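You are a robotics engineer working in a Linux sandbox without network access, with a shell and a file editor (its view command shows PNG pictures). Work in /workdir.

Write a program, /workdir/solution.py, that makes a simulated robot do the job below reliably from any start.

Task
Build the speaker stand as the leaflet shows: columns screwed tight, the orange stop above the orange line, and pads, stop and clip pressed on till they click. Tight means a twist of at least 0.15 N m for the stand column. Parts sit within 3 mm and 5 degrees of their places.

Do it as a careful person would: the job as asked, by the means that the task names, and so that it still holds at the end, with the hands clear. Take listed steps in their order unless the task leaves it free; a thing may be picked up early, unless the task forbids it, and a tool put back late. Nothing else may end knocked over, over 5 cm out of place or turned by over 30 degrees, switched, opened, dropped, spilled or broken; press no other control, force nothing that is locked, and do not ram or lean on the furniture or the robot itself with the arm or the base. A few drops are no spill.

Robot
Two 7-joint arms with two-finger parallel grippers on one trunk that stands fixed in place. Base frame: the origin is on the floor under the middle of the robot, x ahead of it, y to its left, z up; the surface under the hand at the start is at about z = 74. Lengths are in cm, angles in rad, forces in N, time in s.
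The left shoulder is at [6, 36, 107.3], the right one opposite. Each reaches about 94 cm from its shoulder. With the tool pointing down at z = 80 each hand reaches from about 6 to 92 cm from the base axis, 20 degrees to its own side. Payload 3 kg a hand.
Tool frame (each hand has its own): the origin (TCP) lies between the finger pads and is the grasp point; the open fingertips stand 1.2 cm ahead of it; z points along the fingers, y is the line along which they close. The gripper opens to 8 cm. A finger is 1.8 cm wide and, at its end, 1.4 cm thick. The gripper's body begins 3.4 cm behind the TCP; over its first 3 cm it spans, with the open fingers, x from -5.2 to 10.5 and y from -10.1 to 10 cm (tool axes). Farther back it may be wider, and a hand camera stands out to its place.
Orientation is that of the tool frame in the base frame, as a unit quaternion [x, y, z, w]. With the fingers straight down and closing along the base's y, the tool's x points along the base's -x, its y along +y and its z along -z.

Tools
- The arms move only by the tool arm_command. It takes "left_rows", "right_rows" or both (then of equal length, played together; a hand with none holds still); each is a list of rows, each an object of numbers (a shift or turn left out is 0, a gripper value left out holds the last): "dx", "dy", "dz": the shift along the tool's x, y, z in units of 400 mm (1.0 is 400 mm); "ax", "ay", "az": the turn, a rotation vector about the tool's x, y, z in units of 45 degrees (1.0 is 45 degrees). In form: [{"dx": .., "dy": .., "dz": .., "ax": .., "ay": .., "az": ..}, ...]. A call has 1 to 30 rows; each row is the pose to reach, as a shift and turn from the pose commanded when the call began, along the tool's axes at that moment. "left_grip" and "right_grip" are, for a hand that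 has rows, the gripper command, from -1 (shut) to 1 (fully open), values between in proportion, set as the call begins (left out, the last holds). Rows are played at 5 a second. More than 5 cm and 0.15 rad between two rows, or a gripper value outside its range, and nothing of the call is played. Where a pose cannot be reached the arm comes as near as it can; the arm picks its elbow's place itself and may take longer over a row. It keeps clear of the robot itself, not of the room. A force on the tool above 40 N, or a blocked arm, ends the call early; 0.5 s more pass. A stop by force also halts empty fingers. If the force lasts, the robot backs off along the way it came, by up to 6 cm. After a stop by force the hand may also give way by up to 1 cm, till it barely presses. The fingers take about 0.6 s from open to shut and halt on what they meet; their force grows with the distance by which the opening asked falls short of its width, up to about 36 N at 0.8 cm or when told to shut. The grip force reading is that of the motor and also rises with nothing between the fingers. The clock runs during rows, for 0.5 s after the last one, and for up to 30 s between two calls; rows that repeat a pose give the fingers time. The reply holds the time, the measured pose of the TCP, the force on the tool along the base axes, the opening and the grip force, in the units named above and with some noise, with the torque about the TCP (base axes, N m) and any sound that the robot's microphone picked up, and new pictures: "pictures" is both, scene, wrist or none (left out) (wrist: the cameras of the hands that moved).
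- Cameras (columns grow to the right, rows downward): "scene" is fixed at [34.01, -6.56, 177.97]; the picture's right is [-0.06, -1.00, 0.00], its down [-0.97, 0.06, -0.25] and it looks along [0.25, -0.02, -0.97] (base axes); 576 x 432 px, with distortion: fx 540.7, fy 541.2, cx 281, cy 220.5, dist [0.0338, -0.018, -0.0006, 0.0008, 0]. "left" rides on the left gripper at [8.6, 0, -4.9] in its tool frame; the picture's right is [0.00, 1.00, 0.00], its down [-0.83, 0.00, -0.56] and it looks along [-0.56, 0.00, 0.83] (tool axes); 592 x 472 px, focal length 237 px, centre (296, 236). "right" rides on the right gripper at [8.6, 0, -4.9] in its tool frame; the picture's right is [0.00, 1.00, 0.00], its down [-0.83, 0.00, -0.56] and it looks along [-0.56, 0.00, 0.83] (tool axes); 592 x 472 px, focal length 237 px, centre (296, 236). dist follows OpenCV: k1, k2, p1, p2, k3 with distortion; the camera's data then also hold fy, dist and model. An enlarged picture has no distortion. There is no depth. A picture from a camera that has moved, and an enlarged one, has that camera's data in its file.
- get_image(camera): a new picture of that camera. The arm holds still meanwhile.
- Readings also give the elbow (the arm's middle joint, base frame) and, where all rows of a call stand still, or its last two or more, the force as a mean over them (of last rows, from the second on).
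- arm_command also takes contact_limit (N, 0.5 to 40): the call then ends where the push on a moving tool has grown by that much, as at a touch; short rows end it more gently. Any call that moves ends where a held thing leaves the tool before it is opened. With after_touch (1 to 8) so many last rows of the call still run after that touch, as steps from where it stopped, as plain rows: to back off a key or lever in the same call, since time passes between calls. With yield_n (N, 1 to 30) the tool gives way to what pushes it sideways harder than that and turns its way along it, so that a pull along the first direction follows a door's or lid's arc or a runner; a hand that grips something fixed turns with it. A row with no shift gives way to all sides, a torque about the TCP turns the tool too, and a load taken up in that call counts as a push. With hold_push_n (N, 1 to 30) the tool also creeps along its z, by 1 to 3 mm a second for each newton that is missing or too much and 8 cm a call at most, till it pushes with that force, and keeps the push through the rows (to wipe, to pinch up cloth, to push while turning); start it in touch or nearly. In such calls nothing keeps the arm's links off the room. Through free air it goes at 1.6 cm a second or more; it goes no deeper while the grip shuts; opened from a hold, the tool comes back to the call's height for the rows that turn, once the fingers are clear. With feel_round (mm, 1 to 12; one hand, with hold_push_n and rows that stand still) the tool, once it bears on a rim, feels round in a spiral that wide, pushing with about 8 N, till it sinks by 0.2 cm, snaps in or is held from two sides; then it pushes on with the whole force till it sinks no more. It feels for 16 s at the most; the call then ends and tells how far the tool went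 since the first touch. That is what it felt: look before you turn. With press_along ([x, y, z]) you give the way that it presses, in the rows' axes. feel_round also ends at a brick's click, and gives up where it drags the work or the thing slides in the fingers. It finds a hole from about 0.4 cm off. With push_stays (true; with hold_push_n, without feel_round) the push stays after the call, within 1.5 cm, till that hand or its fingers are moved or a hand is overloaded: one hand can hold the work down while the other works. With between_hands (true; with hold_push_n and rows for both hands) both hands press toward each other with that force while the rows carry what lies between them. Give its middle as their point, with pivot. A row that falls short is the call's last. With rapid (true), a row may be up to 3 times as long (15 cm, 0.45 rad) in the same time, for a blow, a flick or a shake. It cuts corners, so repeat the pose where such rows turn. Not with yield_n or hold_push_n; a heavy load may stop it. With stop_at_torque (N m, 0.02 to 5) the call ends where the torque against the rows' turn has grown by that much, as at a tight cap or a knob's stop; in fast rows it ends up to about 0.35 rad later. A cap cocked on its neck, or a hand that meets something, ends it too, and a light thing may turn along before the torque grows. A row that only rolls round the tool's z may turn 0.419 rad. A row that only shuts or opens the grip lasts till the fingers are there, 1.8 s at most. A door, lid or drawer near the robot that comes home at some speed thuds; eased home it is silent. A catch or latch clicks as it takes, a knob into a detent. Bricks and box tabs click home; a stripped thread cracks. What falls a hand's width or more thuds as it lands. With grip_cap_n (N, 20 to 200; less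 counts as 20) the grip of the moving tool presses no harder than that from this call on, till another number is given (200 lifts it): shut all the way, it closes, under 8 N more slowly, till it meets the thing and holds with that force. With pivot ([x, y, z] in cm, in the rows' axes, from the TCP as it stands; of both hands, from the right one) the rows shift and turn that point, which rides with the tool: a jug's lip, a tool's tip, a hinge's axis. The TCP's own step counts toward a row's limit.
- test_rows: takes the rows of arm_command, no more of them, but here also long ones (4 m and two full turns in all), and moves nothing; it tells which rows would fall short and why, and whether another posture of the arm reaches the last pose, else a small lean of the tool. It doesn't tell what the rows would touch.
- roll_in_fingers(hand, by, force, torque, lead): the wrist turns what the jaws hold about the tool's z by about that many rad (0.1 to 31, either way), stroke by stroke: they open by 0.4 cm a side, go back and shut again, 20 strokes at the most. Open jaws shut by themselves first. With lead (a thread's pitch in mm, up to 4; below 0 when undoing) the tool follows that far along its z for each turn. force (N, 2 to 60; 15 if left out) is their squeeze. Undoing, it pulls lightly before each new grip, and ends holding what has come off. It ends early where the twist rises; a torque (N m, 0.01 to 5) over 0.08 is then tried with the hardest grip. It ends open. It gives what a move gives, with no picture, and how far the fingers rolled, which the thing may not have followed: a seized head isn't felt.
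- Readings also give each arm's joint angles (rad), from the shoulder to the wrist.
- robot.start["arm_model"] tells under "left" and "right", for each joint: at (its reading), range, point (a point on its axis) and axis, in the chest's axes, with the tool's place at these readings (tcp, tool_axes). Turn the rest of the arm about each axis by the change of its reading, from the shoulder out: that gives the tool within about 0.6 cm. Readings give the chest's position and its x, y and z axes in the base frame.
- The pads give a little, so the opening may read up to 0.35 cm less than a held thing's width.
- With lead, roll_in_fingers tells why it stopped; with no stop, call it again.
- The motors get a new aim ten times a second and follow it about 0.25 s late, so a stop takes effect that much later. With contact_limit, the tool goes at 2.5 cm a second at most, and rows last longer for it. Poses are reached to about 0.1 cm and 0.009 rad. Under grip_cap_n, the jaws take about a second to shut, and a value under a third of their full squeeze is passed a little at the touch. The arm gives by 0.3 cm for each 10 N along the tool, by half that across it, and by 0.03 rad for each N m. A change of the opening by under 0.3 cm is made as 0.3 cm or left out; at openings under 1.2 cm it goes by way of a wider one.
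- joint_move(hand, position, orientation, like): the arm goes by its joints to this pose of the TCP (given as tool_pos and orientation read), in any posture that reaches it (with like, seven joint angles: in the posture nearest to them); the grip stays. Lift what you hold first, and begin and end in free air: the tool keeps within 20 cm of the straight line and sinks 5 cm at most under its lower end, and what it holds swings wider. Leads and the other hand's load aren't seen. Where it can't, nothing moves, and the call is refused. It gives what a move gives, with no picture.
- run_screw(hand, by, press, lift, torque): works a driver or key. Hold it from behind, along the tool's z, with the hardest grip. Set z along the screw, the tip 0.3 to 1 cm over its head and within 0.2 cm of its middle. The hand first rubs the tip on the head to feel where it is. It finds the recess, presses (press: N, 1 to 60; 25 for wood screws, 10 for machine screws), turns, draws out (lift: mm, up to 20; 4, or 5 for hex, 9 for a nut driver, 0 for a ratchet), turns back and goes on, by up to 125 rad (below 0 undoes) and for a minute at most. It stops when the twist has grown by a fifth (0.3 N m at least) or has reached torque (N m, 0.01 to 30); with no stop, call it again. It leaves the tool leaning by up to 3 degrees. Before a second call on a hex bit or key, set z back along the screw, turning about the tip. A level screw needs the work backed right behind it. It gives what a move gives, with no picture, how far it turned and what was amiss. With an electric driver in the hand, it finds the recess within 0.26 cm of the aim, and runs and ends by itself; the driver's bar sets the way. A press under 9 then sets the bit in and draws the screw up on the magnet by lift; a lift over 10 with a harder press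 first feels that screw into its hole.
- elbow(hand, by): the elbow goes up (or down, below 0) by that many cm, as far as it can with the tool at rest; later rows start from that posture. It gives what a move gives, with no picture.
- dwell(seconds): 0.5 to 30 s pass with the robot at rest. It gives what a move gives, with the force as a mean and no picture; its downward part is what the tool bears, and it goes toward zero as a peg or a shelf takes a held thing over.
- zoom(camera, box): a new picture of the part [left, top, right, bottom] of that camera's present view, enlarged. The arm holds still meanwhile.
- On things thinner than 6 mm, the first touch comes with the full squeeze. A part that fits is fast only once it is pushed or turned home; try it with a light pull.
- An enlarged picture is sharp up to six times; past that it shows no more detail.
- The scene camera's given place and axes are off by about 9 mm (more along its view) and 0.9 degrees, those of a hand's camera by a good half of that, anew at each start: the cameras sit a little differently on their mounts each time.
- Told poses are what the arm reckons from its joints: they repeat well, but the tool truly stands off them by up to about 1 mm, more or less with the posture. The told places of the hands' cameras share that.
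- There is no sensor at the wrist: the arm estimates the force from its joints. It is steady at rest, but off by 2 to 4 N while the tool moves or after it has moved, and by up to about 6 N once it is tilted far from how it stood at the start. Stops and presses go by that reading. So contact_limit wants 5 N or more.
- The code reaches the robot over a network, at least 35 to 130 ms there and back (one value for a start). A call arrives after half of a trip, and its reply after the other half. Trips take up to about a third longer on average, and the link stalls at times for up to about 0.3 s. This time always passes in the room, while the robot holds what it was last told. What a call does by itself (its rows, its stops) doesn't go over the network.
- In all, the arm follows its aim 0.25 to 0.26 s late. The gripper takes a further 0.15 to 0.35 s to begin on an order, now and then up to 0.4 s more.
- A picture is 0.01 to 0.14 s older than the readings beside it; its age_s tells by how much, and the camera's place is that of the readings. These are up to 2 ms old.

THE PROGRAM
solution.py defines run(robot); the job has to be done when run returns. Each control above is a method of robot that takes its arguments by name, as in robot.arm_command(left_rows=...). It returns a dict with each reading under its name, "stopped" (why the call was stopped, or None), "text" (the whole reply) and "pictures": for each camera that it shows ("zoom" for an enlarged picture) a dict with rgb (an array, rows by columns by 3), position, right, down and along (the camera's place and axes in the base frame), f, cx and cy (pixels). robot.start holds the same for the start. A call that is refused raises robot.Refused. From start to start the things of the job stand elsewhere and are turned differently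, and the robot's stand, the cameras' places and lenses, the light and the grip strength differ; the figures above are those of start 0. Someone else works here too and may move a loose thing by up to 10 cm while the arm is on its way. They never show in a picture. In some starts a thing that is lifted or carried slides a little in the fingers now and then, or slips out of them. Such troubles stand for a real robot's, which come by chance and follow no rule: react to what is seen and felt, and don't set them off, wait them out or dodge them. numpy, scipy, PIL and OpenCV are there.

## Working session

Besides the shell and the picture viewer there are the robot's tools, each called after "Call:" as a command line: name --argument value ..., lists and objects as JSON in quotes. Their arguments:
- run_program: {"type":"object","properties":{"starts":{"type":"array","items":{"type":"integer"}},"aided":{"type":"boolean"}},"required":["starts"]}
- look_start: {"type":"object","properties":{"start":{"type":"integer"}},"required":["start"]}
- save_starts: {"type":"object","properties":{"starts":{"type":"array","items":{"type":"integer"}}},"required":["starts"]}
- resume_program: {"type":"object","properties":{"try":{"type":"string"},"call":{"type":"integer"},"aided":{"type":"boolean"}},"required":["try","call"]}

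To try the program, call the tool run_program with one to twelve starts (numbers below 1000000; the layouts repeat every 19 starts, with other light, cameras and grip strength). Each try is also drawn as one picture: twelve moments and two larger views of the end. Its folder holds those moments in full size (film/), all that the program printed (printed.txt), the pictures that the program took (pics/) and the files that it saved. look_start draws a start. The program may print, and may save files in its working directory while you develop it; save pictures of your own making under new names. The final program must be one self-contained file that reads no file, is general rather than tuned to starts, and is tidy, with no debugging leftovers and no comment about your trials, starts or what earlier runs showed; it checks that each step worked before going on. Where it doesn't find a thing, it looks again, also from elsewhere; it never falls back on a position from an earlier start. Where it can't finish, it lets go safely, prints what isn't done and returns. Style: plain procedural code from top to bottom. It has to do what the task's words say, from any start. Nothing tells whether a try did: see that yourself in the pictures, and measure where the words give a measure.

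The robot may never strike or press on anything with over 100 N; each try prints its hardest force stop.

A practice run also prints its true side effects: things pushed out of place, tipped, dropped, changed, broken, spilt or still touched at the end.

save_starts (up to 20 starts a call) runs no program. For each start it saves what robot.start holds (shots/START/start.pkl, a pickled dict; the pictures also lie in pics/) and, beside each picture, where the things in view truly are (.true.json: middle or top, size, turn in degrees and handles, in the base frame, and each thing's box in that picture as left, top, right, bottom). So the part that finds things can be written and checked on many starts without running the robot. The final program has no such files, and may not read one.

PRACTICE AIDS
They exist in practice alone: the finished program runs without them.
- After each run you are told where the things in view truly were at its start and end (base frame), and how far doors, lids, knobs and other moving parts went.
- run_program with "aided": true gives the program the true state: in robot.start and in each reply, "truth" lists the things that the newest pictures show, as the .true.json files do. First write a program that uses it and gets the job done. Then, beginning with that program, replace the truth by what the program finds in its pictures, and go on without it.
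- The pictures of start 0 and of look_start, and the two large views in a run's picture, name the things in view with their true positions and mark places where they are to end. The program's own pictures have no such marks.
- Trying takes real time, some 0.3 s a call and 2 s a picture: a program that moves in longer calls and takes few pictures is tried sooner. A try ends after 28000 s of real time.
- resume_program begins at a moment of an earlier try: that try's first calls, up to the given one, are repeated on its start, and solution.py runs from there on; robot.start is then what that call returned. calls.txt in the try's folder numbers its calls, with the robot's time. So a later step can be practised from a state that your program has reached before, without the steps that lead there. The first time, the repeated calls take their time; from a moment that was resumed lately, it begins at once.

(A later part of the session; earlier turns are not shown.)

View /workdir/dev/m136.png

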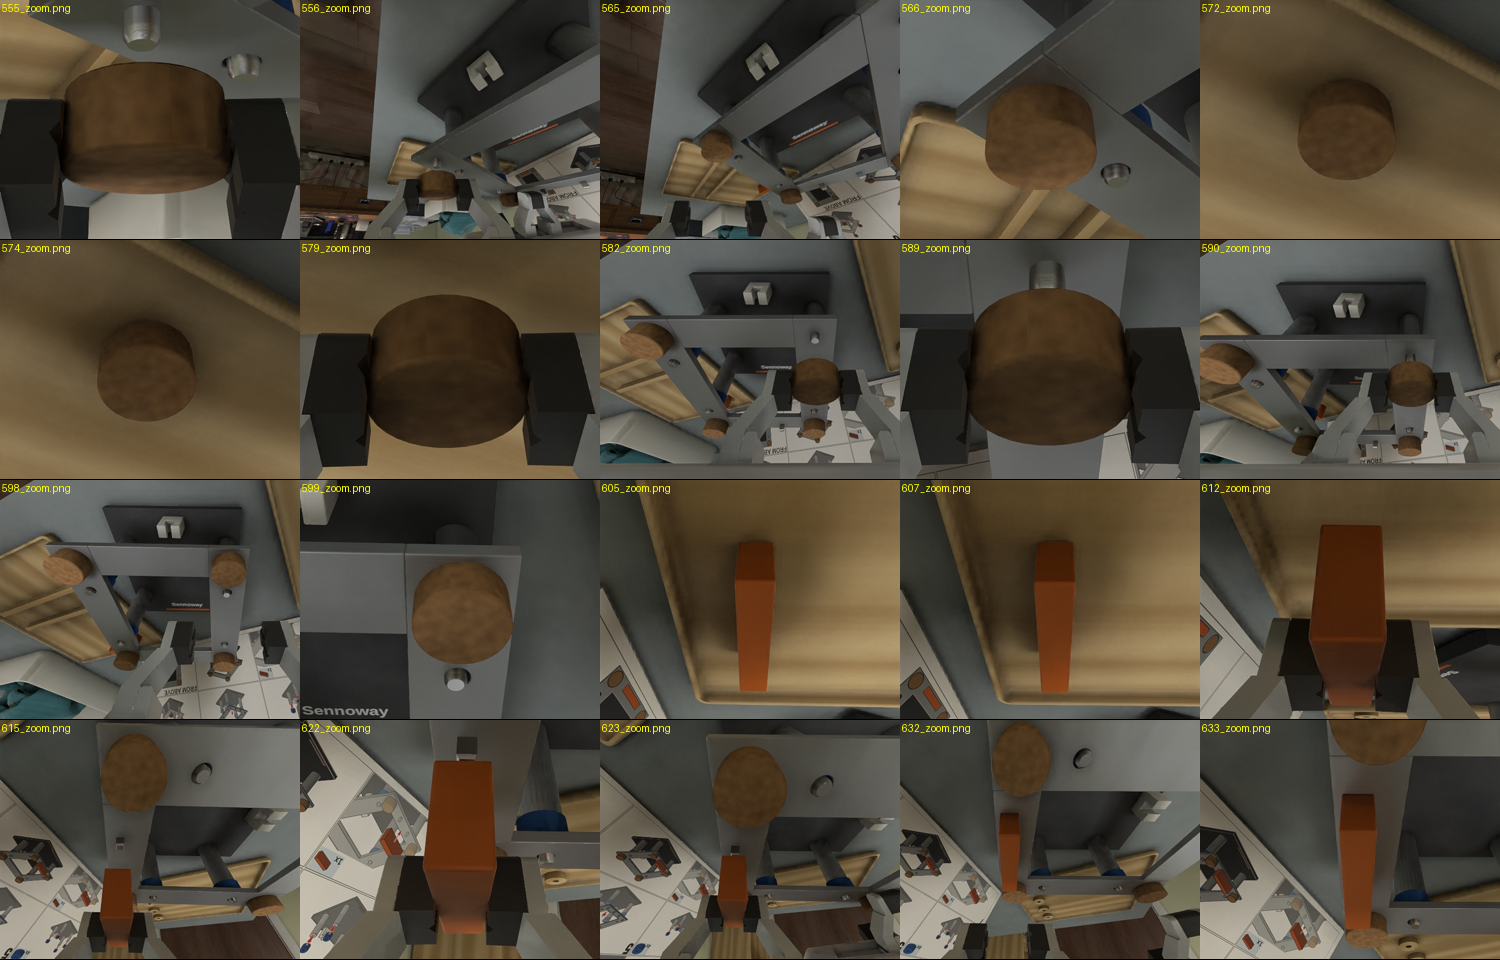

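View /workdir/runs/035_start134/film.png

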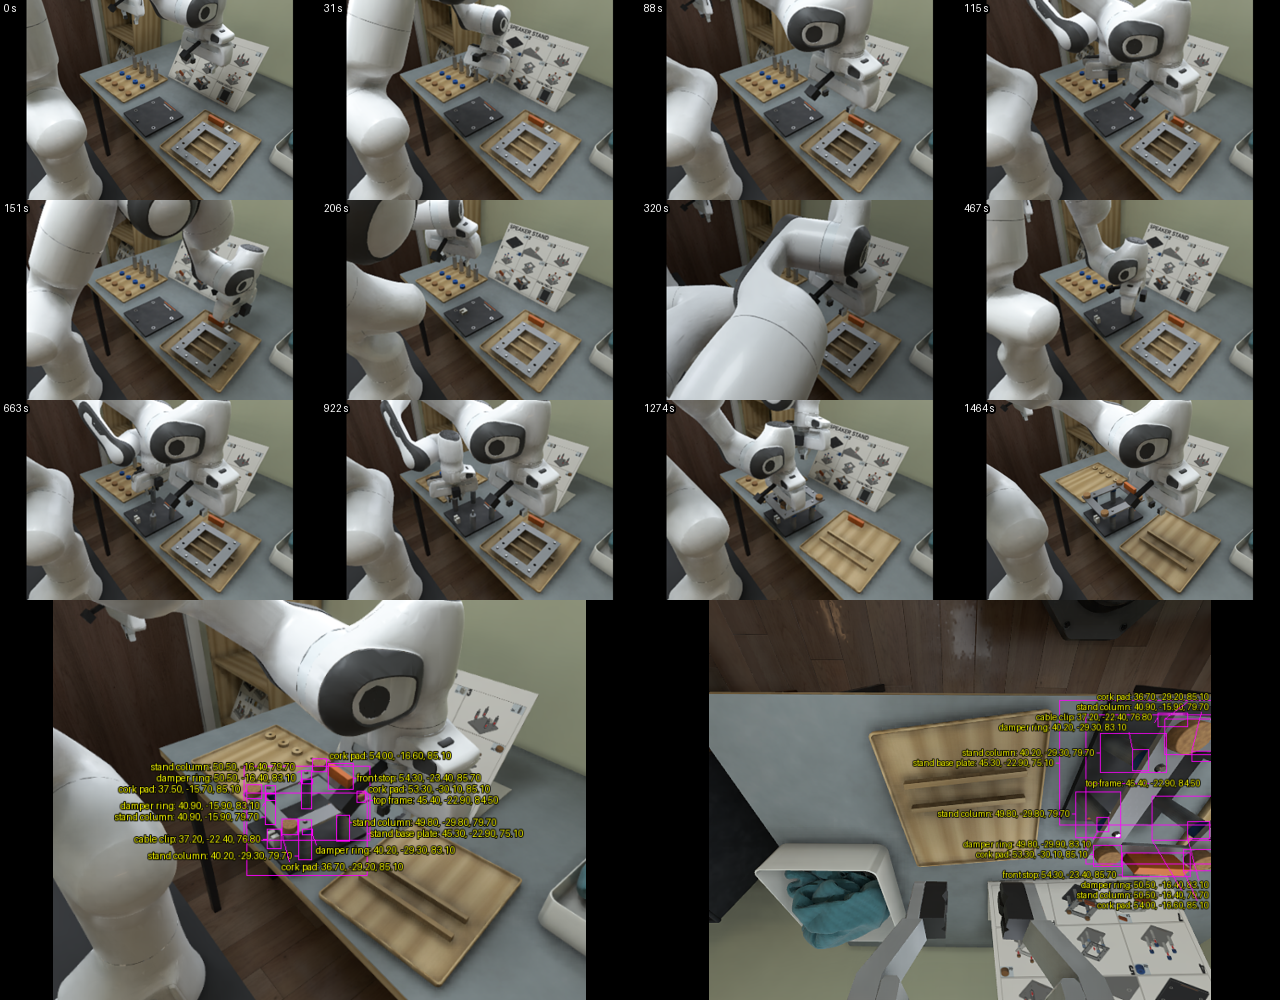

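View /workdir/runs/035_start138/film.png

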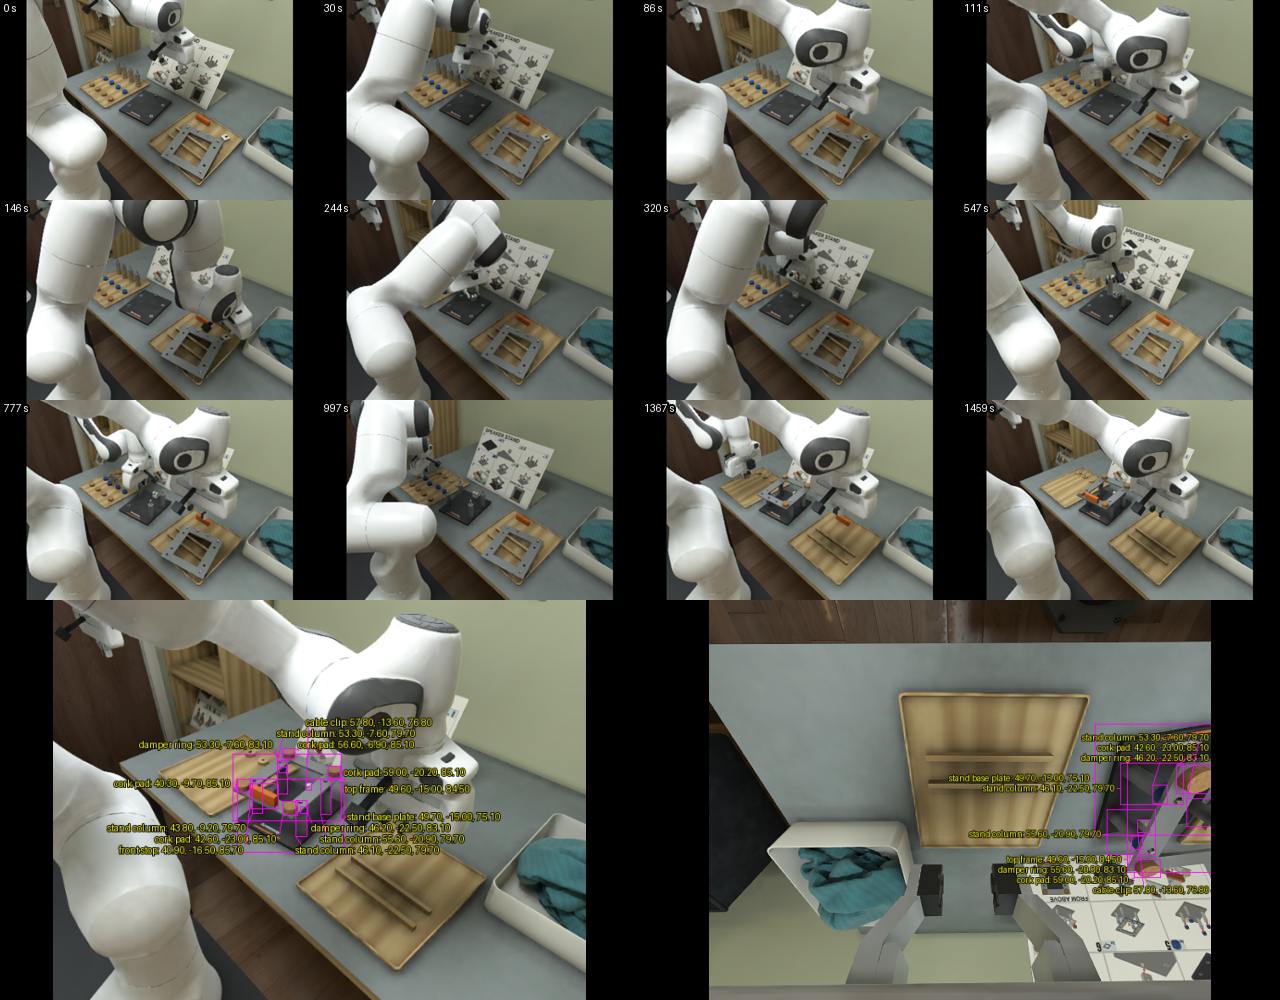

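```bash
cd /workdir; cmp solution.py runs/035_start141/solution.py && echo same; grep -nE "open\(|truth|pickle|\.save|imwrite|import |debug|start [0-9]|TODO|time\.sleep" solution.py; grep -n "print(" solution.py; python3 -m pyflakes solution.py 2>&1 | head; cat src/a_shapes.py src/d_arms.py | head -420
```

```text
same
6:import cv2
7:import numpy as np
8:from scipy.optimize import least_squares
9:from scipy.spatial.transform import Rotation
646:            print(refusal)
759:        print(trouble)
796:                print(trouble)
1233:            print(trouble)
1240:            print(trouble)
1275:            print(f'Trying again: {trouble}.')
1293:                print(f'Trying again: {trouble}.')
1337:        print('The speaker stand is built.')
1339:        print(f"Stopped because {trouble}. Not done: {', '.join(kind for kind, _, _ in steps)}.")
1345:            print(trouble)
python3.13: No module named pyflakes
"""Builds the speaker stand: clip, columns, rings, top frame, cork pads and front stop, in the leaflet's order.

Every thing is known by its shape and is found by laying that shape's edges on the hand cameras' pictures.
Lengths are in cm, angles in rad. A pose is a place and a matrix whose columns are the thing's axes.
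"""
import cv2
import numpy as np
from scipy.optimize import least_squares
from scipy.spatial.transform import Rotation

X, Y, Z = np.eye(3)
CORNERS = [(1, 1), (1, -1), (-1, 1), (-1, -1)]
SOLID, HOLLOW, PAINTED = 1, -1, 0
TABLE = 74.0


# ---------------------------------------------------------------- shapes

def box(role, x, y, z0, z1, width, depth):
    return role, False, np.array([x, y, (z0 + z1) / 2]), np.array([width, depth, z1 - z0]) / 2


def rod(role, x, y, z0, z1, diameter):
    return role, True, np.array([x, y, (z0 + z1) / 2]), np.array([diameter, diameter, z1 - z0]) / 2


def walls(width, depth, height, across, along):
    return ([box(SOLID, s * (width - across) / 2, 0, 0, height, across, depth) for s in (-1, 1)]
            + [box(SOLID, 0, s * (depth - along) / 2, 0, height, width - across, along) for s in (-1, 1)])


INSERTS = [np.array([6.76 * a, 4.82 * b, 0]) for a, b in CORNERS]
STUDS = [np.array([6.76 * a, 8.31 * b, 0.6]) for a, b in CORNERS]
CLIP_SEAT, FRAME_SEAT, STOP_SEAT = np.array([0, 8.2, 0]), np.array([0, 0, 8.4]), np.array([0, -8.92, 0.6])
PEGS = [box(SOLID, x, -8.92, 0.6, 1.33, 0.6, 0.6) for x in (-2.2, 2.2)]
TRAY = [box(SOLID, 0, 0, -0.15, 0.4, 25.2, 29.2)] + walls(25.7, 29.7, 1.4, 0.5, 0.5)
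BARE_SHAPES = {
    'plate': [box(SOLID, 0, 0, -1.4, 0, 17.4, 20), box(SOLID, 0, 8.2, 0, 0.72, 0.8, 0.8),
              box(PAINTED, 0, -9.34, 0, 0, 8.04, 0.44)]
    + [rod(PAINTED, x, y, 0, 0, d) for x, y, _ in INSERTS for d in (0.76, 1.52)],
    'frame': walls(17, 20, 0.6, 3.5, 3.17) + PEGS + [rod(HOLLOW, x, y, 0, 0.6, 0.94) for x, y, _ in INSERTS]
    + [rod(SOLID, x, y, 0.6, 1.33, 0.6) for x, y, _ in STUDS],
    'pegs': PEGS,
    'column': [rod(SOLID, 0, 0, 0, 7, 2.4), rod(SOLID, 0, 0, 7, 9.38, 0.78)],
    'ring': [rod(SOLID, 0, 0, 0, 1.4, 2.8), rod(HOLLOW, 0, 0, 0, 1.4, 0.88)],
    'pad': [rod(SOLID, 0, 0, 0, 1.4, 2.96), rod(HOLLOW, 0, 0, 0, 0.85, 0.8)],
    'stop': [box(SOLID, 0, 0, 0, 2.6, 7, 1.4)] + [box(HOLLOW, x, 0, 0, 0.85, 0.75, 0.75) for x in (-2.2, 2.2)],
    'clip': [box(SOLID, 0, 0, 0, 2.8, 2.6, 1.6), box(HOLLOW, 0, 0, 1.31, 2.41, 1.0, 1.6),
             box(HOLLOW, 0, 0, 2.41, 2.8, 0.6, 1.6), box(HOLLOW, 0, 0, 0, 0.85, 0.9, 0.9)],
    'column tray': TRAY + [rod(SOLID, x, 9.5, 0.4, 1.4, 3.2) for x in (-9, -3, 3, 9)],
    'frame tray': TRAY + [box(SOLID, 0, y, 0.4, 1.8, 20, 0.9) for y in (-1, -6)],
    'leaflet': [box(SOLID, 0, 0.15, 0, 29.7, 42, 0.3), box(PAINTED, 0, 0, 1.3, 9.9, 40, 0),
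                box(PAINTED, 0, 0, 1.3, 18.6, 13.4, 0)],
    'basket': walls(23, 30, 7, 0.4, 0.4),
    'hand': [box(SOLID, 0, 0, -3, 1.2, 3, 5), box(SOLID, 2.5, 0, -12, -2.5, 18, 22), rod(SOLID, 0, 0, -38, -10, 16)],
}
SIZES = {'clip': (2.6, 1.6, 2.8), 'column': (2.4, 2.4, 7), 'ring': (2.8, 2.8, 1.4), 'pad': (3, 3, 1.4),
         'stop': (7, 1.4, 2.6)}
ROUND, CLICKING = ('column', 'ring', 'pad'), ('clip', 'pad', 'stop')
ENTRY = {'clip': 0.72, 'column': 0.85, 'ring': 2.38, 'frame': 1.0, 'pad': 0.73, 'stop': 0.73}
PLATE_COLOUR = np.array([0.965, 1.0, 1.01])  # red, green and blue, relative to green
SHAPES, CREASES = {}, {}


# ---------------------------------------------------------------- moving the arms

ARMS = []
SHUNNED = []            # tool poses that have failed in the present step
STEP = {'fast': False}  # whether the present step's part has clicked or is tight
FINGER = np.vstack([lattice((-0.9, 0, 0.9), (0, thick / 2, thick), z)
                    for z, thick in ((1.2, 1.4), (0.2, 1.4), (-0.8, 1.5), (-2, 2.2), (-3, 2.8))])
BODY = np.array([(*middle, radius) for radius, *ranges in (  # the gripper's body, the camera and the wrist, as balls
    (0, (-2.1, 2.1), np.linspace(-10.3, 10.3, 15), -3.4), (0, (-2.7, 0, 2.7), (-10.3, 10.3), (-6, -10)),
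    (2.3, 0, np.linspace(-8.1, 8.1, 13), -5.7), (3.1, 0, np.linspace(-7.3, 7.3, 9), (-8, -11)),
    (1.6, -4.1, (-0.8, 0.8), (-5.6, -7.5)), (1, 4.2, 0, -8.6), (1, 6.1, 0, -7.8), (2.2, 9.2, 0, -6.7),
    (4.9, 0, 0, np.arange(-13.5, -38, -2.5))) for middle in lattice(*ranges)])
BALLS = np.array([(0, y, -7, 3.8) for y in (-7, -3.5, 0, 3.5, 7)] + [(x, 0, -6.5, 3.5) for x in (-2, 4.5, 8)]
                 + [(0, 0, -1, 2.5), (0, 0, -14, 8), (0, 0, -21, 6), (0, 0, -28, 6)])
LONGEST_STRETCH = 71.3
YAWS = np.radians(np.arange(0, 360, 15))


def other(arm):
    return ARMS[arm is ARMS[0]]


def down(yaw, tilt=0.0):
    """Tool axes with the fingers downward; a tilt above 0 raises the camera's side."""
    return turn(Z * yaw) @ np.diag([-1.0, 1.0, -1.0]) @ turn(Y * tilt)


def wrist_of(arm, place, axes):
    """Where the wrist has to be for this pose of the tool."""
    flange = place - 20.7 * axes[:, 2]
    return flange + 8.8 * axes @ unit((arm['shoulder'] - flange) @ axes * [1, 1, 0])


def stretch_of(arm, place, axes):
    return np.linalg.norm(wrist_of(arm, place, axes) - arm['shoulder'])


def bulk_of(arm, place, axes):
    """Balls (x, y, z, radius) that hold the hand and the forearm at this pose of the tool."""
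    wrist = wrist_of(arm, place, axes)
    forearm = [np.r_[wrist + length * unit(arm['shoulder'] + 20 * Z - wrist), 8.5] for length in range(0, 25, 6)]
    return np.vstack([np.c_[place + BALLS[:, :3] @ axes.T, BALLS[:, 3]], forearm])


def room_between(balls, others):
    """The least distance from each set of balls to the other balls."""
    balls = balls[..., None, :]
    return (np.linalg.norm(balls[..., :3] - others[:, :3], axis=-1) - balls[..., 3] - others[:, 3]).min((-1, -2))


def swing_of(arm, place, axes):
    """How far the wrist stands from the middle of its roll at this pose of the tool."""
    return wrap(heading(axes[:, 1]) - np.pi / 2 - heading(place - arm['shoulder']) + arm['side'] * np.pi / 4)


def effort(arm, place, axes, opening, things, most_roll=0.12):
    """A cost for a pose of the tool: it grows near the arm's limits and near the things, and is infinite beyond."""
    if abs(axes[2, 1]) > most_roll or axes[2, 2] > -0.2:
        return np.inf
    tilt, stretch, swing = np.arccos(min(-axes[2, 2], 1)), stretch_of(arm, place, axes), swing_of(arm, place, axes)
    if stretch > LONGEST_STRETCH or abs(swing) > 2.7 - 0.5 * tilt:
        return np.inf
    finger = FINGER + Y * opening / 2
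    fingers = gaps(place + np.vstack([finger, finger * [1, -1, 1]]) @ axes.T, things)
    body = gaps(place + BODY[:, :3] @ axes.T, things, BODY[:, 3])
    failed = sum(2 * max(np.trace(axes.T @ how) - 2.5, 0) for name, where, how in SHUNNED
                 if name == arm['name'] and np.linalg.norm((place - where)[:2]) < 8)
    if fingers.min() < -0.05 or body.min() < 0.3 or failed > 2.5:
        return np.inf
    return (4 * tilt + 0.2 * swing ** 2 + 0.1 * max(stretch - 65, 0) ** 2 + 15 * failed
            + 20 * (np.maximum(0.6 - fingers, 0) ** 2).sum() + (np.maximum(2 - body, 0) ** 2).sum())


def cheapest(options, what):
    """Of options that begin with a cost, the cheapest one without its cost."""
    best = min(options, key=lambda option: option[0], default=(np.inf,))
    if best[0] == np.inf:
        raise RuntimeError(f'no way to {what}')
    return best[1:]


def take_readings(reply):
    """Notes a click and where the arms and their loads are; raises if a load has left the fingers."""
    STEP['fast'] |= 'snap' in reply['text']
    for arm in ARMS:
        name = arm['name']
        arm.update(place=np.array(reply[name + '_tool_pos'], float), opening=reply[name + '_opening'],
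                   axes=Rotation.from_quat(reply[name + '_orientation']).as_matrix(),
                   twist=reply[name + '_joint angles'][2])
    for arm in ARMS:
        part = arm['load']
        if part:
            part.update(place=arm['place'] + arm['axes'] @ arm['offset'], axes=arm['axes'] @ arm['lie'])
            if arm['opening'] < arm['width'] - 0.7:
                part['seen'], arm['load'] = False, None
                raise RuntimeError(f"the {part['kind']} slipped out of the fingers")
    return reply


def play(arm, rows, **options):
    return take_readings(arm['robot'].arm_command(**{arm['name'] + '_rows': rows}, **options))


def set_fingers(arm, opening, most_force=200):
    play(arm, [{}], grip_cap_n=most_force, **{arm['name'] + '_grip': float(np.clip(opening / 4 - 1, -1, 1))})


def poses_between(arm, place, axes, end, end_axes, step):
    """Tool poses that take the tool, or its load, straight to the end, as far as the wrist and the reach allow."""
    spin = (swing_of(arm, end, end_axes) + heading(end - arm['shoulder'])
            - swing_of(arm, place, axes) - heading(place - arm['shoulder']))
    rest = Rotation.from_matrix(axes.T @ turn(-Z * spin) @ end_axes).as_rotvec()
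    pivot = arm['offset'] if arm['load'] else np.zeros(3)
    way, poses = end + end_axes @ pivot - place - axes @ pivot, []
    count = 1 + int(max(np.linalg.norm(way) / step, (abs(spin) + np.linalg.norm(rest)) / 0.13))
    for share in np.arange(1, count + 1) / count:
        how = turn(Z * spin * share) @ axes @ turn(rest * share)
        where = place + (axes - how) @ pivot + way * share
        beyond = max(stretch_of(arm, where, how) - LONGEST_STRETCH - 0.3, 0)
        poses.append((where - 1.1 * beyond * unit((where - arm['shoulder']) * [1, 1, 0]), how))
    return poses


def slide(arm, place, axes, step=3.0, **options):
    """Moves the tool straight toward a pose, step by step; gives the reason if it was stopped."""
    for _ in range(6):
        poses = poses_between(arm, arm['place'], arm['axes'], place, axes, step)
        rows = [np.r_[(where - arm['place']) @ arm['axes'] / 40,
                      Rotation.from_matrix(arm['axes'].T @ how).as_rotvec() / (np.pi / 4)] for where, how in poses[:23]]
        reply = play(arm, [dict(zip(('dx', 'dy', 'dz', 'ax', 'ay', 'az'), row.tolist())) for row in rows], **options)
        if reply['stopped'] or len(poses) <= 23 or 'out of reach' in reply['text']:
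            return reply['stopped']


def move(arm, place, axes, step=3.0, slack=0.3, **options):
    """Moves the tool straight to a pose; raises, and shuns the pose from then on, if it does not get there."""
    for _ in range(3):
        stopped = slide(arm, place, axes, step, **options)
        miss, agreement = np.linalg.norm(arm['place'] - place), np.trace(arm['axes'].T @ axes)
        if miss < slack and agreement > 3 - (slack / 8) ** 2:
            return
        struck = stopped and 'contact_limit' not in options
        if struck or (stopped and arm['place'][2] < place[2]):
            break
    if struck or miss > max(slack, 0.4) or agreement < 2.99:
        SHUNNED.append((arm['name'], place, axes))
        raise RuntimeError(f"the {arm['name']} hand did not get to its place")


def rise(arm, height):
    slide(arm, arm['place'] + Z * height, arm['axes'], 1.5)


def push(arm, force, rows=5, **options):
    play(arm, [{}] * rows, hold_push_n=force, press_along=(-arm['axes'][2]).tolist(), **options)


def travel(arm, place, axes):
    """Goes up, across and down to a pose, at the lowest height that keeps the arm and its load clear."""
    finger = FINGER + Y * arm['opening'] / 2
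    cloud = [BODY[:, :3], finger, finger * [1, -1, 1]]
    if arm['load']:
        load = (points_of(arm['load']) - arm['place']) @ arm['axes']
        cloud += [load, load + arm['axes'][2] * -0.9]
    cloud, things, options = np.vstack(cloud), all_but(arm['load']), []
    radii = np.pad(BODY[:, 3], (0, len(cloud) - len(BODY)))
    neighbour = bulk_of(other(arm), other(arm)['place'], other(arm)['axes'])
    for height in np.arange(max(arm['place'][2], place[2]), 112, 1.5):
        start, end = np.r_[arm['place'][:2], height], np.r_[place[:2], height]
        across = poses_between(arm, start, arm['axes'], end, axes, 2.5)
        whole = across + [(np.r_[where[:2], z], how) for where, how in ((arm['place'], arm['axes']), (place, axes))
                          for z in np.arange(height, where[2], -2.5)]
        room = np.r_[np.concatenate([gaps(where + cloud @ how.T, things, radii) for where, how in across]),
                     0.5 * room_between(np.array([bulk_of(arm, *pose) for pose in whole]), neighbour) + 0.3]
        options.append((0.1 * height + (np.maximum(1.8 - room, 0) ** 2).sum(), start, end))
        if options[-1][0] < 0.1 * height + 0.15:
            break
    start, end = cheapest(options, 'cross the table')
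    if start[2] > arm['place'][2] + 0.3:
        move(arm, start, arm['axes'], slack=5)
    if end[2] > place[2] + 0.3:
        move(arm, end, axes, slack=5)
    move(arm, place, axes)


def park(arm):
    """Takes the hand aside, and there untwists the upper arm, which otherwise winds up till a joint is at its end."""
    side, robot = arm['side'], arm['robot']
    place = [40.0, 50.0 * side, 100.0]
    if np.linalg.norm(arm['place'] - place) > 2:
        travel(arm, np.array(place), down(0))
    if abs(arm['twist']) > 0.6:
        try:
            take_readings(robot.joint_move(hand=arm['name'], position=place, orientation=[0, 1, 0, 0],
                                           like=[0.4 * side, -0.5, 0, 2.7, 0, 0.9, 0.4 * side]))
        except robot.Refused as refusal:
            print(refusal)
```

Call:
run_program --starts '[142,143,144,145,146,147,148,149,150]' --aided false

```text
start 142: the program ran to its end; ended at 1210 s after 598 calls; force stops 0; side effects: none; picture: runs/036_start142/film.png
truly, at the start (base frame, cm): stand base plate middle [70.2, -19.7, 75.1], turned -85.0 degrees; top frame middle [60.8, -52.8, 76.4], turned -97.0 degrees; damper ring middle [67.0, 19.1, 75.1], turned -91.0 degrees; damper ring middle [66.9, 13.1, 75.1], turned -91.0 degrees; damper ring middle [66.7, 7.1, 75.1], turned -91.0 degrees; damper ring middle [66.6, 1.2, 75.1], turned -91.0 degrees; stand column middle [76.5, 19.0, 79.6], turned -91.0 degrees; cork pad middle [58.0, 19.3, 75.1], turned -91.0 degrees; stand column middle [76.4, 13.0, 79.6], turned -91.0 degrees; cork pad middle [57.9, 13.3, 75.1], turned -91.0 degrees; stand column middle [76.2, 7.0, 79.6], turned -91.0 degrees; cork pad middle [57.7, 7.3, 75.1], turned -91.0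 degrees; stand column middle [76.1, 1.0, 79.6], turned -91.0 degrees; cork pad middle [57.6, 1.3, 75.1], turned -91.0 degrees; front stop middle [79.8, -40.8, 75.7], turned -92.0 degrees; cable clip middle [79.4, -51.8, 75.8], turned -92.0 degrees
truly, at the end (base frame, cm): stand base plate middle [70.1, -19.7, 75.1], turned -85.0 degrees; top frame middle [70.1, -19.6, 84.5], turned -85.0 degrees; damper ring middle [64.9, -13.3, 83.1], turned -117.0 degrees; damper ring middle [74.4, -12.6, 83.1], turned -117.0 degrees; damper ring middle [65.9, -26.8, 83.1], turned -130.0 degrees; damper ring middle [75.5, -26.1, 83.1], turned -131.0 degrees; stand column middle [74.4, -12.6, 79.7], turned -70.0 degrees; cork pad middle [61.3, -13.6, 85.1], turned 153.0 degrees; stand column middle [64.8, -13.3, 79.7], turned -86.0 degrees; cork pad middle [77.8, -12.2, 85.1], turned -102.0 degrees; stand column middle [65.9, -26.8, 79.7], turned -65.0 degrees; cork pad middle [78.9, -25.7, 85.1], turned -116.0 degrees; stand column middle [75.5, -26.0, 79.7], turned -86.0 degrees; cork pad middle [62.4, -27.0, 85.1], turned -177.0 degrees; front stop middle [61.2, -20.4, 85.7], turned -85.0 degrees; cable clip middle [78.3, -19.0, 76.8], turned 95.0 degrees
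The speaker stand is built.

start 143: the program ran to its end; ended at 1366 s after 642 calls; force stops 0; side effects: none; picture: runs/036_start143/film.png
truly, at the start (base frame, cm): stand base plate middle [57.1, -15.8, 75.1], turned -86.0 degrees; top frame middle [50.0, -45.8, 76.5], turned -90.0 degrees; damper ring middle [52.2, 20.9, 75.1], turned -90.0 degrees; damper ring middle [52.3, 14.9, 75.1], turned -90.0 degrees; damper ring middle [52.3, 8.9, 75.1], turned -90.0 degrees; damper ring middle [52.3, 2.9, 75.1], turned -90.0 degrees; stand column middle [61.7, 21.0, 79.6], turned -90.0 degrees; cork pad middle [43.2, 20.9, 75.1], turned -90.0 degrees; stand column middle [61.8, 15.0, 79.6], turned -90.0 degrees; cork pad middle [43.3, 14.9, 75.1], turned -90.0 degrees; stand column middle [61.8, 9.0, 79.6], turned -90.0 degrees; cork pad middle [43.3, 8.9, 75.1], turned -90.0 degrees; stand column middle [61.8, 3.0, 79.6], turned -90.0 degrees; cork pad middle [43.3, 2.9, 75.1], turned -90.0 degrees; front stop middle [64.7, -40.9, 75.7], turned -90.0 degrees; cable clip middle [62.6, -51.1, 75.2], turned -125.0 degrees
truly, at the end (base frame, cm): stand base plate middle [57.1, -15.8, 75.1], turned -86.0 degrees; top frame middle [57.0, -15.8, 84.5], turned -86.0 degrees; damper ring middle [52.7, -22.8, 83.1], turned -131.0 degrees; damper ring middle [62.3, -22.2, 83.1], turned -117.0 degrees; damper ring middle [61.4, -8.8, 83.1], turned -91.0 degrees; damper ring middle [51.9, -9.3, 83.1], turned -101.0 degrees; stand column middle [61.4, -8.7, 79.7], turned -110.0 degrees; cork pad middle [65.7, -22.0, 85.1], turned 169.0 degrees; stand column middle [51.8, -9.3, 79.7], turned -141.0 degrees; cork pad middle [64.9, -8.5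, 85.1], turned 169.0 degrees; stand column middle [52.7, -22.8, 79.7], turned -82.0 degrees; cork pad middle [49.2, -23.1, 85.1], turned -176.0 degrees; stand column middle [62.3, -22.2, 79.7], turned -80.0 degrees; cork pad middle [48.3, -9.6, 85.1], turned -176.0 degrees; front stop middle [48.1, -16.4, 85.7], turned -86.0 degrees; cable clip middle [65.2, -15.2, 76.8], turned -86.0 degrees
Trying again: the clip is not where it was.
The speaker stand is built.

start 144: the program ran to its end; ended at 1360 s after 632 calls; force stops 0; side effects: none; picture: runs/036_start144/film.png
truly, at the start (base frame, cm): stand base plate middle [56.9, -11.1, 75.1], turned -72.0 degrees; top frame middle [54.2, -40.4, 76.5], turned -88.0 degrees; damper ring middle [58.7, 25.9, 75.1], turned -93.0 degrees; damper ring middle [58.4, 19.9, 75.1], turned -93.0 degrees; damper ring middle [58.1, 13.9, 75.1], turned -93.0 degrees; damper ring middle [57.7, 7.9, 75.1], turned -93.0 degrees; stand column middle [68.2, 25.4, 79.6], turned -93.0 degrees; cork pad middle [49.7, 26.4, 75.1], turned -93.0 degrees; stand column middle [67.9, 19.4, 79.6], turned -93.0 degrees; cork pad middle [49.4, 20.4, 75.1], turned -93.0 degrees; stand column middle [67.6, 13.4, 79.6], turned -93.0 degrees; cork pad middle [49.1, 14.4, 75.1], turned -93.0 degrees; stand column middle [67.2, 7.4, 79.6], turned -93.0 degrees; cork pad middle [48.8, 8.4, 75.1], turned -93.0 degrees; front stop middle [68.7, -34.8, 75.7], turned -88.0 degrees; cable clip middle [70.4, -48.8, 75.2], turned -169.0 degrees
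truly, at the end (base frame, cm): stand base plate middle [56.8, -11.1, 75.1], turned -72.0 degrees; top frame middle [56.8, -11.1, 84.5], turned -72.0 degrees; damper ring middle [59.2, -3.1, 83.1], turned -68.0 degrees; damper ring middle [54.4, -19.0, 83.1], turned -133.0 degrees; damper ring middle [63.5, -15.9, 83.1], turned -106.0 degrees; damper ring middle [50.1, -6.1, 83.1], turned -74.0 degrees; stand column middle [59.2, -3.2, 79.7], turned -120.0 degrees; cork pad middle [66.7, -14.9, 85.1], turned -15.0 degrees; stand column middle [54.3, -19.0, 79.7], turned -134.0 degrees; cork pad middle [51.0, -20.1, 85.1], turned -151.0 degrees; stand column middle [50.1, -6.2, 79.7], turned -134.0 degrees; cork pad middle [62.6, -2.1, 85.1], turned -151.0 degrees; stand column middle [63.5, -16.0, 79.7], turned -88.0 degrees; cork pad middle [46.8, -7.3, 85.1], turned -15.0 degrees; front stop middle [48.3, -13.9, 85.7], turned -72.0 degrees; cable clip middle [64.6, -8.5, 76.8], turned -72.0 degrees
Trying again: the ring is not where it was.
The speaker stand is built.

start 145: the program ran to its end; ended at 1390 s after 634 calls; force stops 0; side effects: none; picture: runs/036_start145/film.png
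truly, at the start (base frame, cm): stand base plate middle [48.6, -9.4, 75.1], turned -83.0 degrees; top frame middle [46.2, -48.6, 76.3], turned -105.0 degrees; damper ring middle [53.5, 25.7, 75.1], turned -89.0 degrees; damper ring middle [53.6, 19.7, 75.1], turned -89.0 degrees; damper ring middle [53.8, 13.7, 75.1], turned -89.0 degrees; damper ring middle [53.9, 7.7, 75.1], turned -89.0 degrees; stand column middle [63.0, 25.9, 79.6], turned -89.0 degrees; cork pad middle [44.5, 25.5, 75.1], turned -89.0 degrees; stand column middle [63.1, 19.9, 79.6], turned -89.0 degrees; cork pad middle [44.6, 19.5, 75.1], turned -89.0 degrees; stand column middle [63.3, 13.9, 79.6], turned -89.0 degrees; cork pad middle [44.8, 13.5, 75.1], turned -89.0 degrees; stand column middle [63.4, 7.9, 79.6], turned -89.0 degrees; cork pad middle [44.9, 7.5, 75.1], turned -89.0 degrees; front stop middle [63.8, -36.1, 75.7], turned -93.0 degrees; cable clip middle [63.0, -50.8, 75.2], turned -64.0 degrees
truly, at the end (base frame, cm): stand base plate middle [48.5, -9.3, 75.1], turned -83.0 degrees; top frame middle [48.4, -9.3, 84.5], turned -83.0 degrees; damper ring middle [44.5, -16.6, 83.1], turned -127.0 degrees; damper ring middle [54.1, -15.4, 83.1], turned -172.0 degrees; damper ring middle [52.5, -2.0, 83.1], turned -156.0 degrees; damper ring middle [42.9, -3.1, 83.1], turned -128.0 degrees; stand column middle [54.0, -15.4, 79.7], turned -126.0 degrees; cork pad middle [57.5, -15.0, 85.1], turned 159.0 degrees; stand column middle [44.5, -16.6, 79.7], turned -136.0 degrees; cork pad middle [41.0, -17.0, 85.1], turned 158.0 degrees; stand column middle [42.9, -3.2, 79.7], turned -138.0 degrees; cork pad middle [39.4, -3.6, 85.1], turned 110.0 degrees; stand column middle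 [52.4, -2.0, 79.7], turned -94.0 degrees; cork pad middle [55.8, -1.6, 85.1], turned -172.0 degrees; front stop middle [39.6, -10.4, 85.7], turned -83.0 degrees; cable clip middle [56.6, -8.3, 76.8], turned -83.0 degrees
Trying again: the pad is not where it was.
The speaker stand is built.

start 146: the program ran to its end; ended at 1367 s after 631 calls; force stops 0; side effects: none; picture: runs/036_start146/film.png
truly, at the start (base frame, cm): stand base plate middle [59.6, -18.8, 75.1], turned 89.0 degrees; top frame middle [56.4, -52.4, 76.3], turned 166.0 degrees; damper ring middle [62.9, 20.3, 75.1], turned -90.0 degrees; damper ring middle [62.9, 14.3, 75.1], turned -90.0 degrees; damper ring middle [62.9, 8.3, 75.1], turned -90.0 degrees; damper ring middle [62.9, 2.3, 75.1], turned -90.0 degrees; stand column middle [72.4, 20.3, 79.6], turned -90.0 degrees; cork pad middle [53.9, 20.3, 75.1], turned -90.0 degrees; stand column middle [72.4, 14.3, 79.6], turned -90.0 degrees; cork pad middle [53.9, 14.3, 75.1], turned -90.0 degrees; stand column middle [72.4, 8.3, 79.6], turned -90.0 degrees; cork pad middle [53.9, 8.3, 75.1], turned -90.0 degrees; stand column middle [72.4, 2.3, 79.6], turned -90.0 degrees; cork pad middle [53.9, 2.3, 75.1], turned -90.0 degrees; front stop middle [74.7, -38.5, 75.7], turned -87.0 degrees; cable clip middle [76.7, -47.9, 75.2], turned 146.0 degrees
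truly, at the end (base frame, cm): stand base plate middle [59.6, -18.8, 75.1], turned 90.0 degrees; top frame middle [59.7, -18.7, 84.5], turned 90.0 degrees; damper ring middle [54.8, -11.9, 83.1], turned -127.0 degrees; damper ring middle [64.5, -12.1, 83.1], turned -123.0 degrees; damper ring middle [54.7, -25.5, 83.1], turned -80.0 degrees; damper ring middle [64.4, -25.6, 83.1], turned -91.0 degrees; stand column middle [54.8, -12.0, 79.7], turned -87.0 degrees; cork pad middle [51.4, -11.9, 85.1], turned 150.0 degrees; stand column middle [54.7, -25.5, 79.7], turned -84.0 degrees; cork pad middle [51.3, -25.4, 85.1], turned -91.0 degrees; stand column middle [64.4, -12.1, 79.7], turned -102.0 degrees; cork pad middle [68.0, -12.1, 85.1], turned -15.0 degrees; stand column middle [64.3, -25.6, 79.7], turned -84.0 degrees; cork pad middle [67.9, -25.6, 85.1], turned -150.0 degrees; front stop middle [68.6, -18.8, 85.7], turned -90.0 degrees; cable clip middle [51.4, -18.7, 76.8], turned -90.0 degrees
The speaker stand is built.

start 147: the program ran to its end; ended at 1269 s after 607 calls; force stops 0; side effects: none; picture: runs/036_start147/film.png
truly, at the start (base frame, cm): stand base plate middle [53.7, -5.9, 75.1], turned -85.0 degrees; top frame middle [50.2, -36.2, 76.5], turned 85.0 degrees; damper ring middle [53.9, 29.9, 75.1], turned -96.0 degrees; damper ring middle [53.3, 24.0, 75.1], turned -96.0 degrees; damper ring middle [52.6, 18.0, 75.1], turned -96.0 degrees; damper ring middle [51.9, 12.0, 75.1], turned -96.0 degrees; stand column middle [63.4, 28.9, 79.6], turned -96.0 degrees; cork pad middle [45.0, 30.9, 75.1], turned -96.0 degrees; stand column middle [62.7, 22.9, 79.6], turned -96.0 degrees; cork pad middle [44.3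, 25.0, 75.1], turned -96.0 degrees; stand column middle [62.0, 17.0, 79.6], turned -96.0 degrees; cork pad middle [43.6, 19.0, 75.1], turned -96.0 degrees; stand column middle [61.4, 11.0, 79.6], turned -96.0 degrees; cork pad middle [43.0, 13.0, 75.1], turned -96.0 degrees; front stop middle [64.2, -27.8, 75.7], turned -86.0 degrees; cable clip middle [65.0, -38.8, 75.8], turned -86.0 degrees
truly, at the end (base frame, cm): stand base plate middle [53.6, -6.0, 75.1], turned -84.0 degrees; top frame middle [53.5, -6.0, 84.5], turned -84.0 degrees; damper ring middle [59.0, -12.2, 83.1], turned -106.0 degrees; damper ring middle [49.5, -13.1, 83.1], turned -172.0 degrees; damper ring middle [57.7, 1.3, 83.1], turned -152.0 degrees; damper ring middle [48.1, 0.3, 83.1], turned -119.0 degrees; stand column middle [49.5, -13.1, 79.7], turned -162.0 degrees; cork pad middle [61.1, 1.5, 85.1], turned 163.0 degrees; stand column middle [59.0, -12.2, 79.7], turned -115.0 degrees; cork pad middle [44.6, -0.1, 85.1], turned 118.0 degrees; stand column middle [57.7, 1.2, 79.7], turned -120.0 degrees; cork pad middle [62.5, -11.9, 85.1], turned -168.0 degrees; stand column middle [48.1, 0.3, 79.7], turned -131.0 degrees; cork pad middle [45.9, -13.6, 85.1], turned -150.0 degrees; front stop middle [44.7, -6.9, 85.7], turned -85.0 degrees; cable clip middle [61.8, -5.1, 76.8], turned -84.0 degrees
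Trying again: the pad is not where it was.
The speaker stand is built.

start 148: the program ran to its end; ended at 1481 s after 672 calls; force stops 0; side effects: none; picture: runs/036_start148/film.png
truly, at the start (base frame, cm): stand base plate middle [53.1, -6.6, 75.1], turned -74.0 degrees; top frame middle [49.8, -36.7, 76.5], turned 67.0 degrees; damper ring middle [54.2, 30.8, 75.1], turned -93.0 degrees; damper ring middle [53.9, 24.8, 75.1], turned -93.0 degrees; damper ring middle [53.6, 18.8, 75.1], turned -93.0 degrees; damper ring middle [53.3, 12.8, 75.1], turned -93.0 degrees; stand column middle [63.7, 30.3, 79.6], turned -93.0 degrees; cork pad middle [45.2, 31.3, 75.1], turned -93.0 degrees; stand column middle [63.4, 24.4, 79.6], turned -93.0 degrees; cork pad middle [44.9, 25.3, 75.1], turned -93.0 degrees; stand column middle [63.1, 18.4, 79.6], turned -93.0 degrees; cork pad middle [44.6, 19.3, 75.1], turned -93.0 degrees; stand column middle [62.8, 12.4, 79.6], turned -93.0 degrees; cork pad middle [44.3, 13.3, 75.1], turned -93.0 degrees; front stop middle [65.1, -30.2, 75.7], turned -92.0 degrees; cable clip middle [65.2, -37.7, 75.2], turned 141.0 degrees
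truly, at the end (base frame, cm): stand base plate middle [53.1, -6.6, 75.1], turned -74.0 degrees; top frame middle [53.1, -6.6, 84.5], turned -74.0 degrees; damper ring middle [55.8, 1.3, 83.1], turned -63.0 degrees; damper ring middle [46.6, -1.4, 83.1], turned -45.0 degrees; damper ring middle [50.3, -14.4, 83.1], turned -33.0 degrees; damper ring middle [59.5, -11.8, 83.1], turned -77.0 degrees; stand column middle [59.5, -11.7, 79.7], turned -119.0 degrees; cork pad middle [43.2, -2.4, 85.1], turned 163.0 degrees; stand column middle [50.3, -14.4, 79.7], turned -134.0 degrees; cork pad middle [59.2, 2.1, 85.1], turned 160.0 degrees; stand column middle [55.8, 1.2, 79.7], turned -102.0 degrees; cork pad middle [46.9, -15.4, 85.1], turned 177.0 degrees; stand column middle [46.6, -1.4, 79.7], turned -118.0 degrees; cork pad middle [62.9, -10.8, 85.1], turned -166.0 degrees; front stop middle [44.5, -9.1, 85.7], turned -74.0 degrees; cable clip middle [61.0, -4.3, 76.8], turned -74.0 degrees
Trying again: there is no room for this grip on the clip.
Trying again: there is no room for this grip on the clip.
Trying again: the ring is not where it was.
The speaker stand is built.

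start 149: the program ran to its end; ended at 1274 s after 604 calls; force stops 0; side effects: none; picture: runs/036_start149/film.png
truly, at the start (base frame, cm): stand base plate middle [63.8, -6.5, 75.1], turned -83.0 degrees; top frame middle [60.8, -34.0, 76.4], turned 156.0 degrees; damper ring middle [68.9, 29.9, 75.1], turned -90.0 degrees; damper ring middle [68.9, 23.9, 75.1], turned -90.0 degrees; damper ring middle [68.9, 17.9, 75.1], turned -90.0 degrees; damper ring middle [68.8, 11.9, 75.1], turned -90.0 degrees; stand column middle [78.4, 29.9, 79.6], turned -90.0 degrees; cork pad middle [59.9, 30.0, 75.1], turned -90.0 degrees; stand column middle [78.4, 23.9, 79.6], turned -90.0 degrees; cork pad middle [59.9, 24.0, 75.1], turned -90.0 degrees; stand column middle [78.4, 17.9, 79.6], turned -90.0 degrees; cork pad middle [59.9, 18.0, 75.1], turned -90.0 degrees; stand column middle [78.3, 11.9, 79.6], turned -90.0 degrees; cork pad middle [59.8, 12.0, 75.1], turned -90.0 degrees; front stop middle [80.5, -28.8, 75.7], turned -92.0 degrees; cable clip middle [79.1, -38.7, 75.2], turned -145.0 degrees
truly, at the end (base frame, cm): stand base plate middle [63.8, -6.5, 75.1], turned -83.0 degrees; top frame middle [63.8, -6.5, 84.5], turned -83.0 degrees; damper ring middle [58.3, -0.4, 83.1], turned -118.0 degrees; damper ring middle [67.8, 0.8, 83.1], turned -103.0 degrees; damper ring middle [59.8, -13.8, 83.1], turned -117.0 degrees; damper ring middle [69.4, -12.7, 83.1], turned -85.0 degrees; stand column middle [69.3, -12.7, 79.7], turned -95.0 degrees; cork pad middle [54.7, -0.8, 85.1], turned -24.0 degrees; stand column middle [59.8, -13.8, 79.7], turned -139.0 degrees; cork pad middle [56.3, -14.3, 85.2], turned -92.0 degrees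; stand column middle [67.8, 0.7, 79.7], turned -96.0 degrees; cork pad middle [72.8, -12.3, 85.1], turned -173.0 degrees; stand column middle [58.2, -0.4, 79.7], turned -82.0 degrees; cork pad middle [71.2, 1.1, 85.1], turned -9.0 degrees; front stop middle [54.9, -7.6, 85.7], turned -83.0 degrees; cable clip middle [71.9, -5.6, 76.8], turned 97.0 degrees
The speaker stand is built.

start 150: the program ran to its end; ended at 1276 s after 602 calls; force stops 0; side effects: none; picture: runs/036_start150/film.png
truly, at the start (base frame, cm): stand base plate middle [48.7, -2.0, 75.1], turned -118.0 degrees; top frame middle [49.9, -31.2, 76.5], turned -109.0 degrees; damper ring middle [54.7, 34.2, 75.1], turned -89.0 degrees; damper ring middle [54.8, 28.2, 75.1], turned -89.0 degrees; damper ring middle [54.9, 22.2, 75.1], turned -89.0 degrees; damper ring middle [55.0, 16.2, 75.1], turned -89.0 degrees; stand column middle [64.2, 34.3, 79.6], turned -89.0 degrees; cork pad middle [45.7, 34.0, 75.1], turned -89.0 degrees; stand column middle [64.3, 28.3, 79.6], turned -89.0 degrees; cork pad middle [45.8, 28.0, 75.1], turned -89.0 degrees; stand column middle [64.4, 22.3, 79.6], turned -89.0 degrees; cork pad middle [45.9, 22.0, 75.1], turned -89.0 degrees; stand column middle [64.5, 16.3, 79.6], turned -89.0 degrees; cork pad middle [46.0, 16.0, 75.1], turned -89.0 degrees; front stop middle [65.7, -24.5, 75.7], turned -90.0 degrees; cable clip middle [64.9, -40.2, 75.2], turned -151.0 degrees
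truly, at the end (base frame, cm): stand base plate middle [48.6, -2.0, 75.1], turned -118.0 degrees; top frame middle [48.6, -2.0, 84.5], turned -118.0 degrees; damper ring middle [49.7, -10.3, 83.1], turned -118.0 degrees; damper ring middle [56.0, 1.7, 83.1], turned -118.0 degrees; damper ring middle [41.2, -5.7, 83.1], turned -131.0 degrees; damper ring middle [47.5, 6.2, 83.1], turned -87.0 degrees; stand column middle [47.5, 6.2, 79.7], turned -112.0 degrees; cork pad middle [38.1, -4.1, 85.1], turned -133.0 degrees; stand column middle [56.0, 1.7, 79.7], turned -101.0 degrees; cork pad middle [59.0, 0.1, 85.1], turned 125.0 degrees; stand column middle [41.2, -5.7, 79.7], turned -116.0 degrees; cork pad middle [52.7, -11.9, 85.1], turned -57.0 degrees; stand column middle [49.7, -10.2, 79.7], turned -115.0 degrees; cork pad middle [44.4, 7.8, 85.1], turned -41.0 degrees; front stop middle [40.7, 2.1, 85.7], turned -118.0 degrees; cable clip middle [55.8, -5.8, 76.8], turned 62.0 degrees
The speaker stand is built.
```

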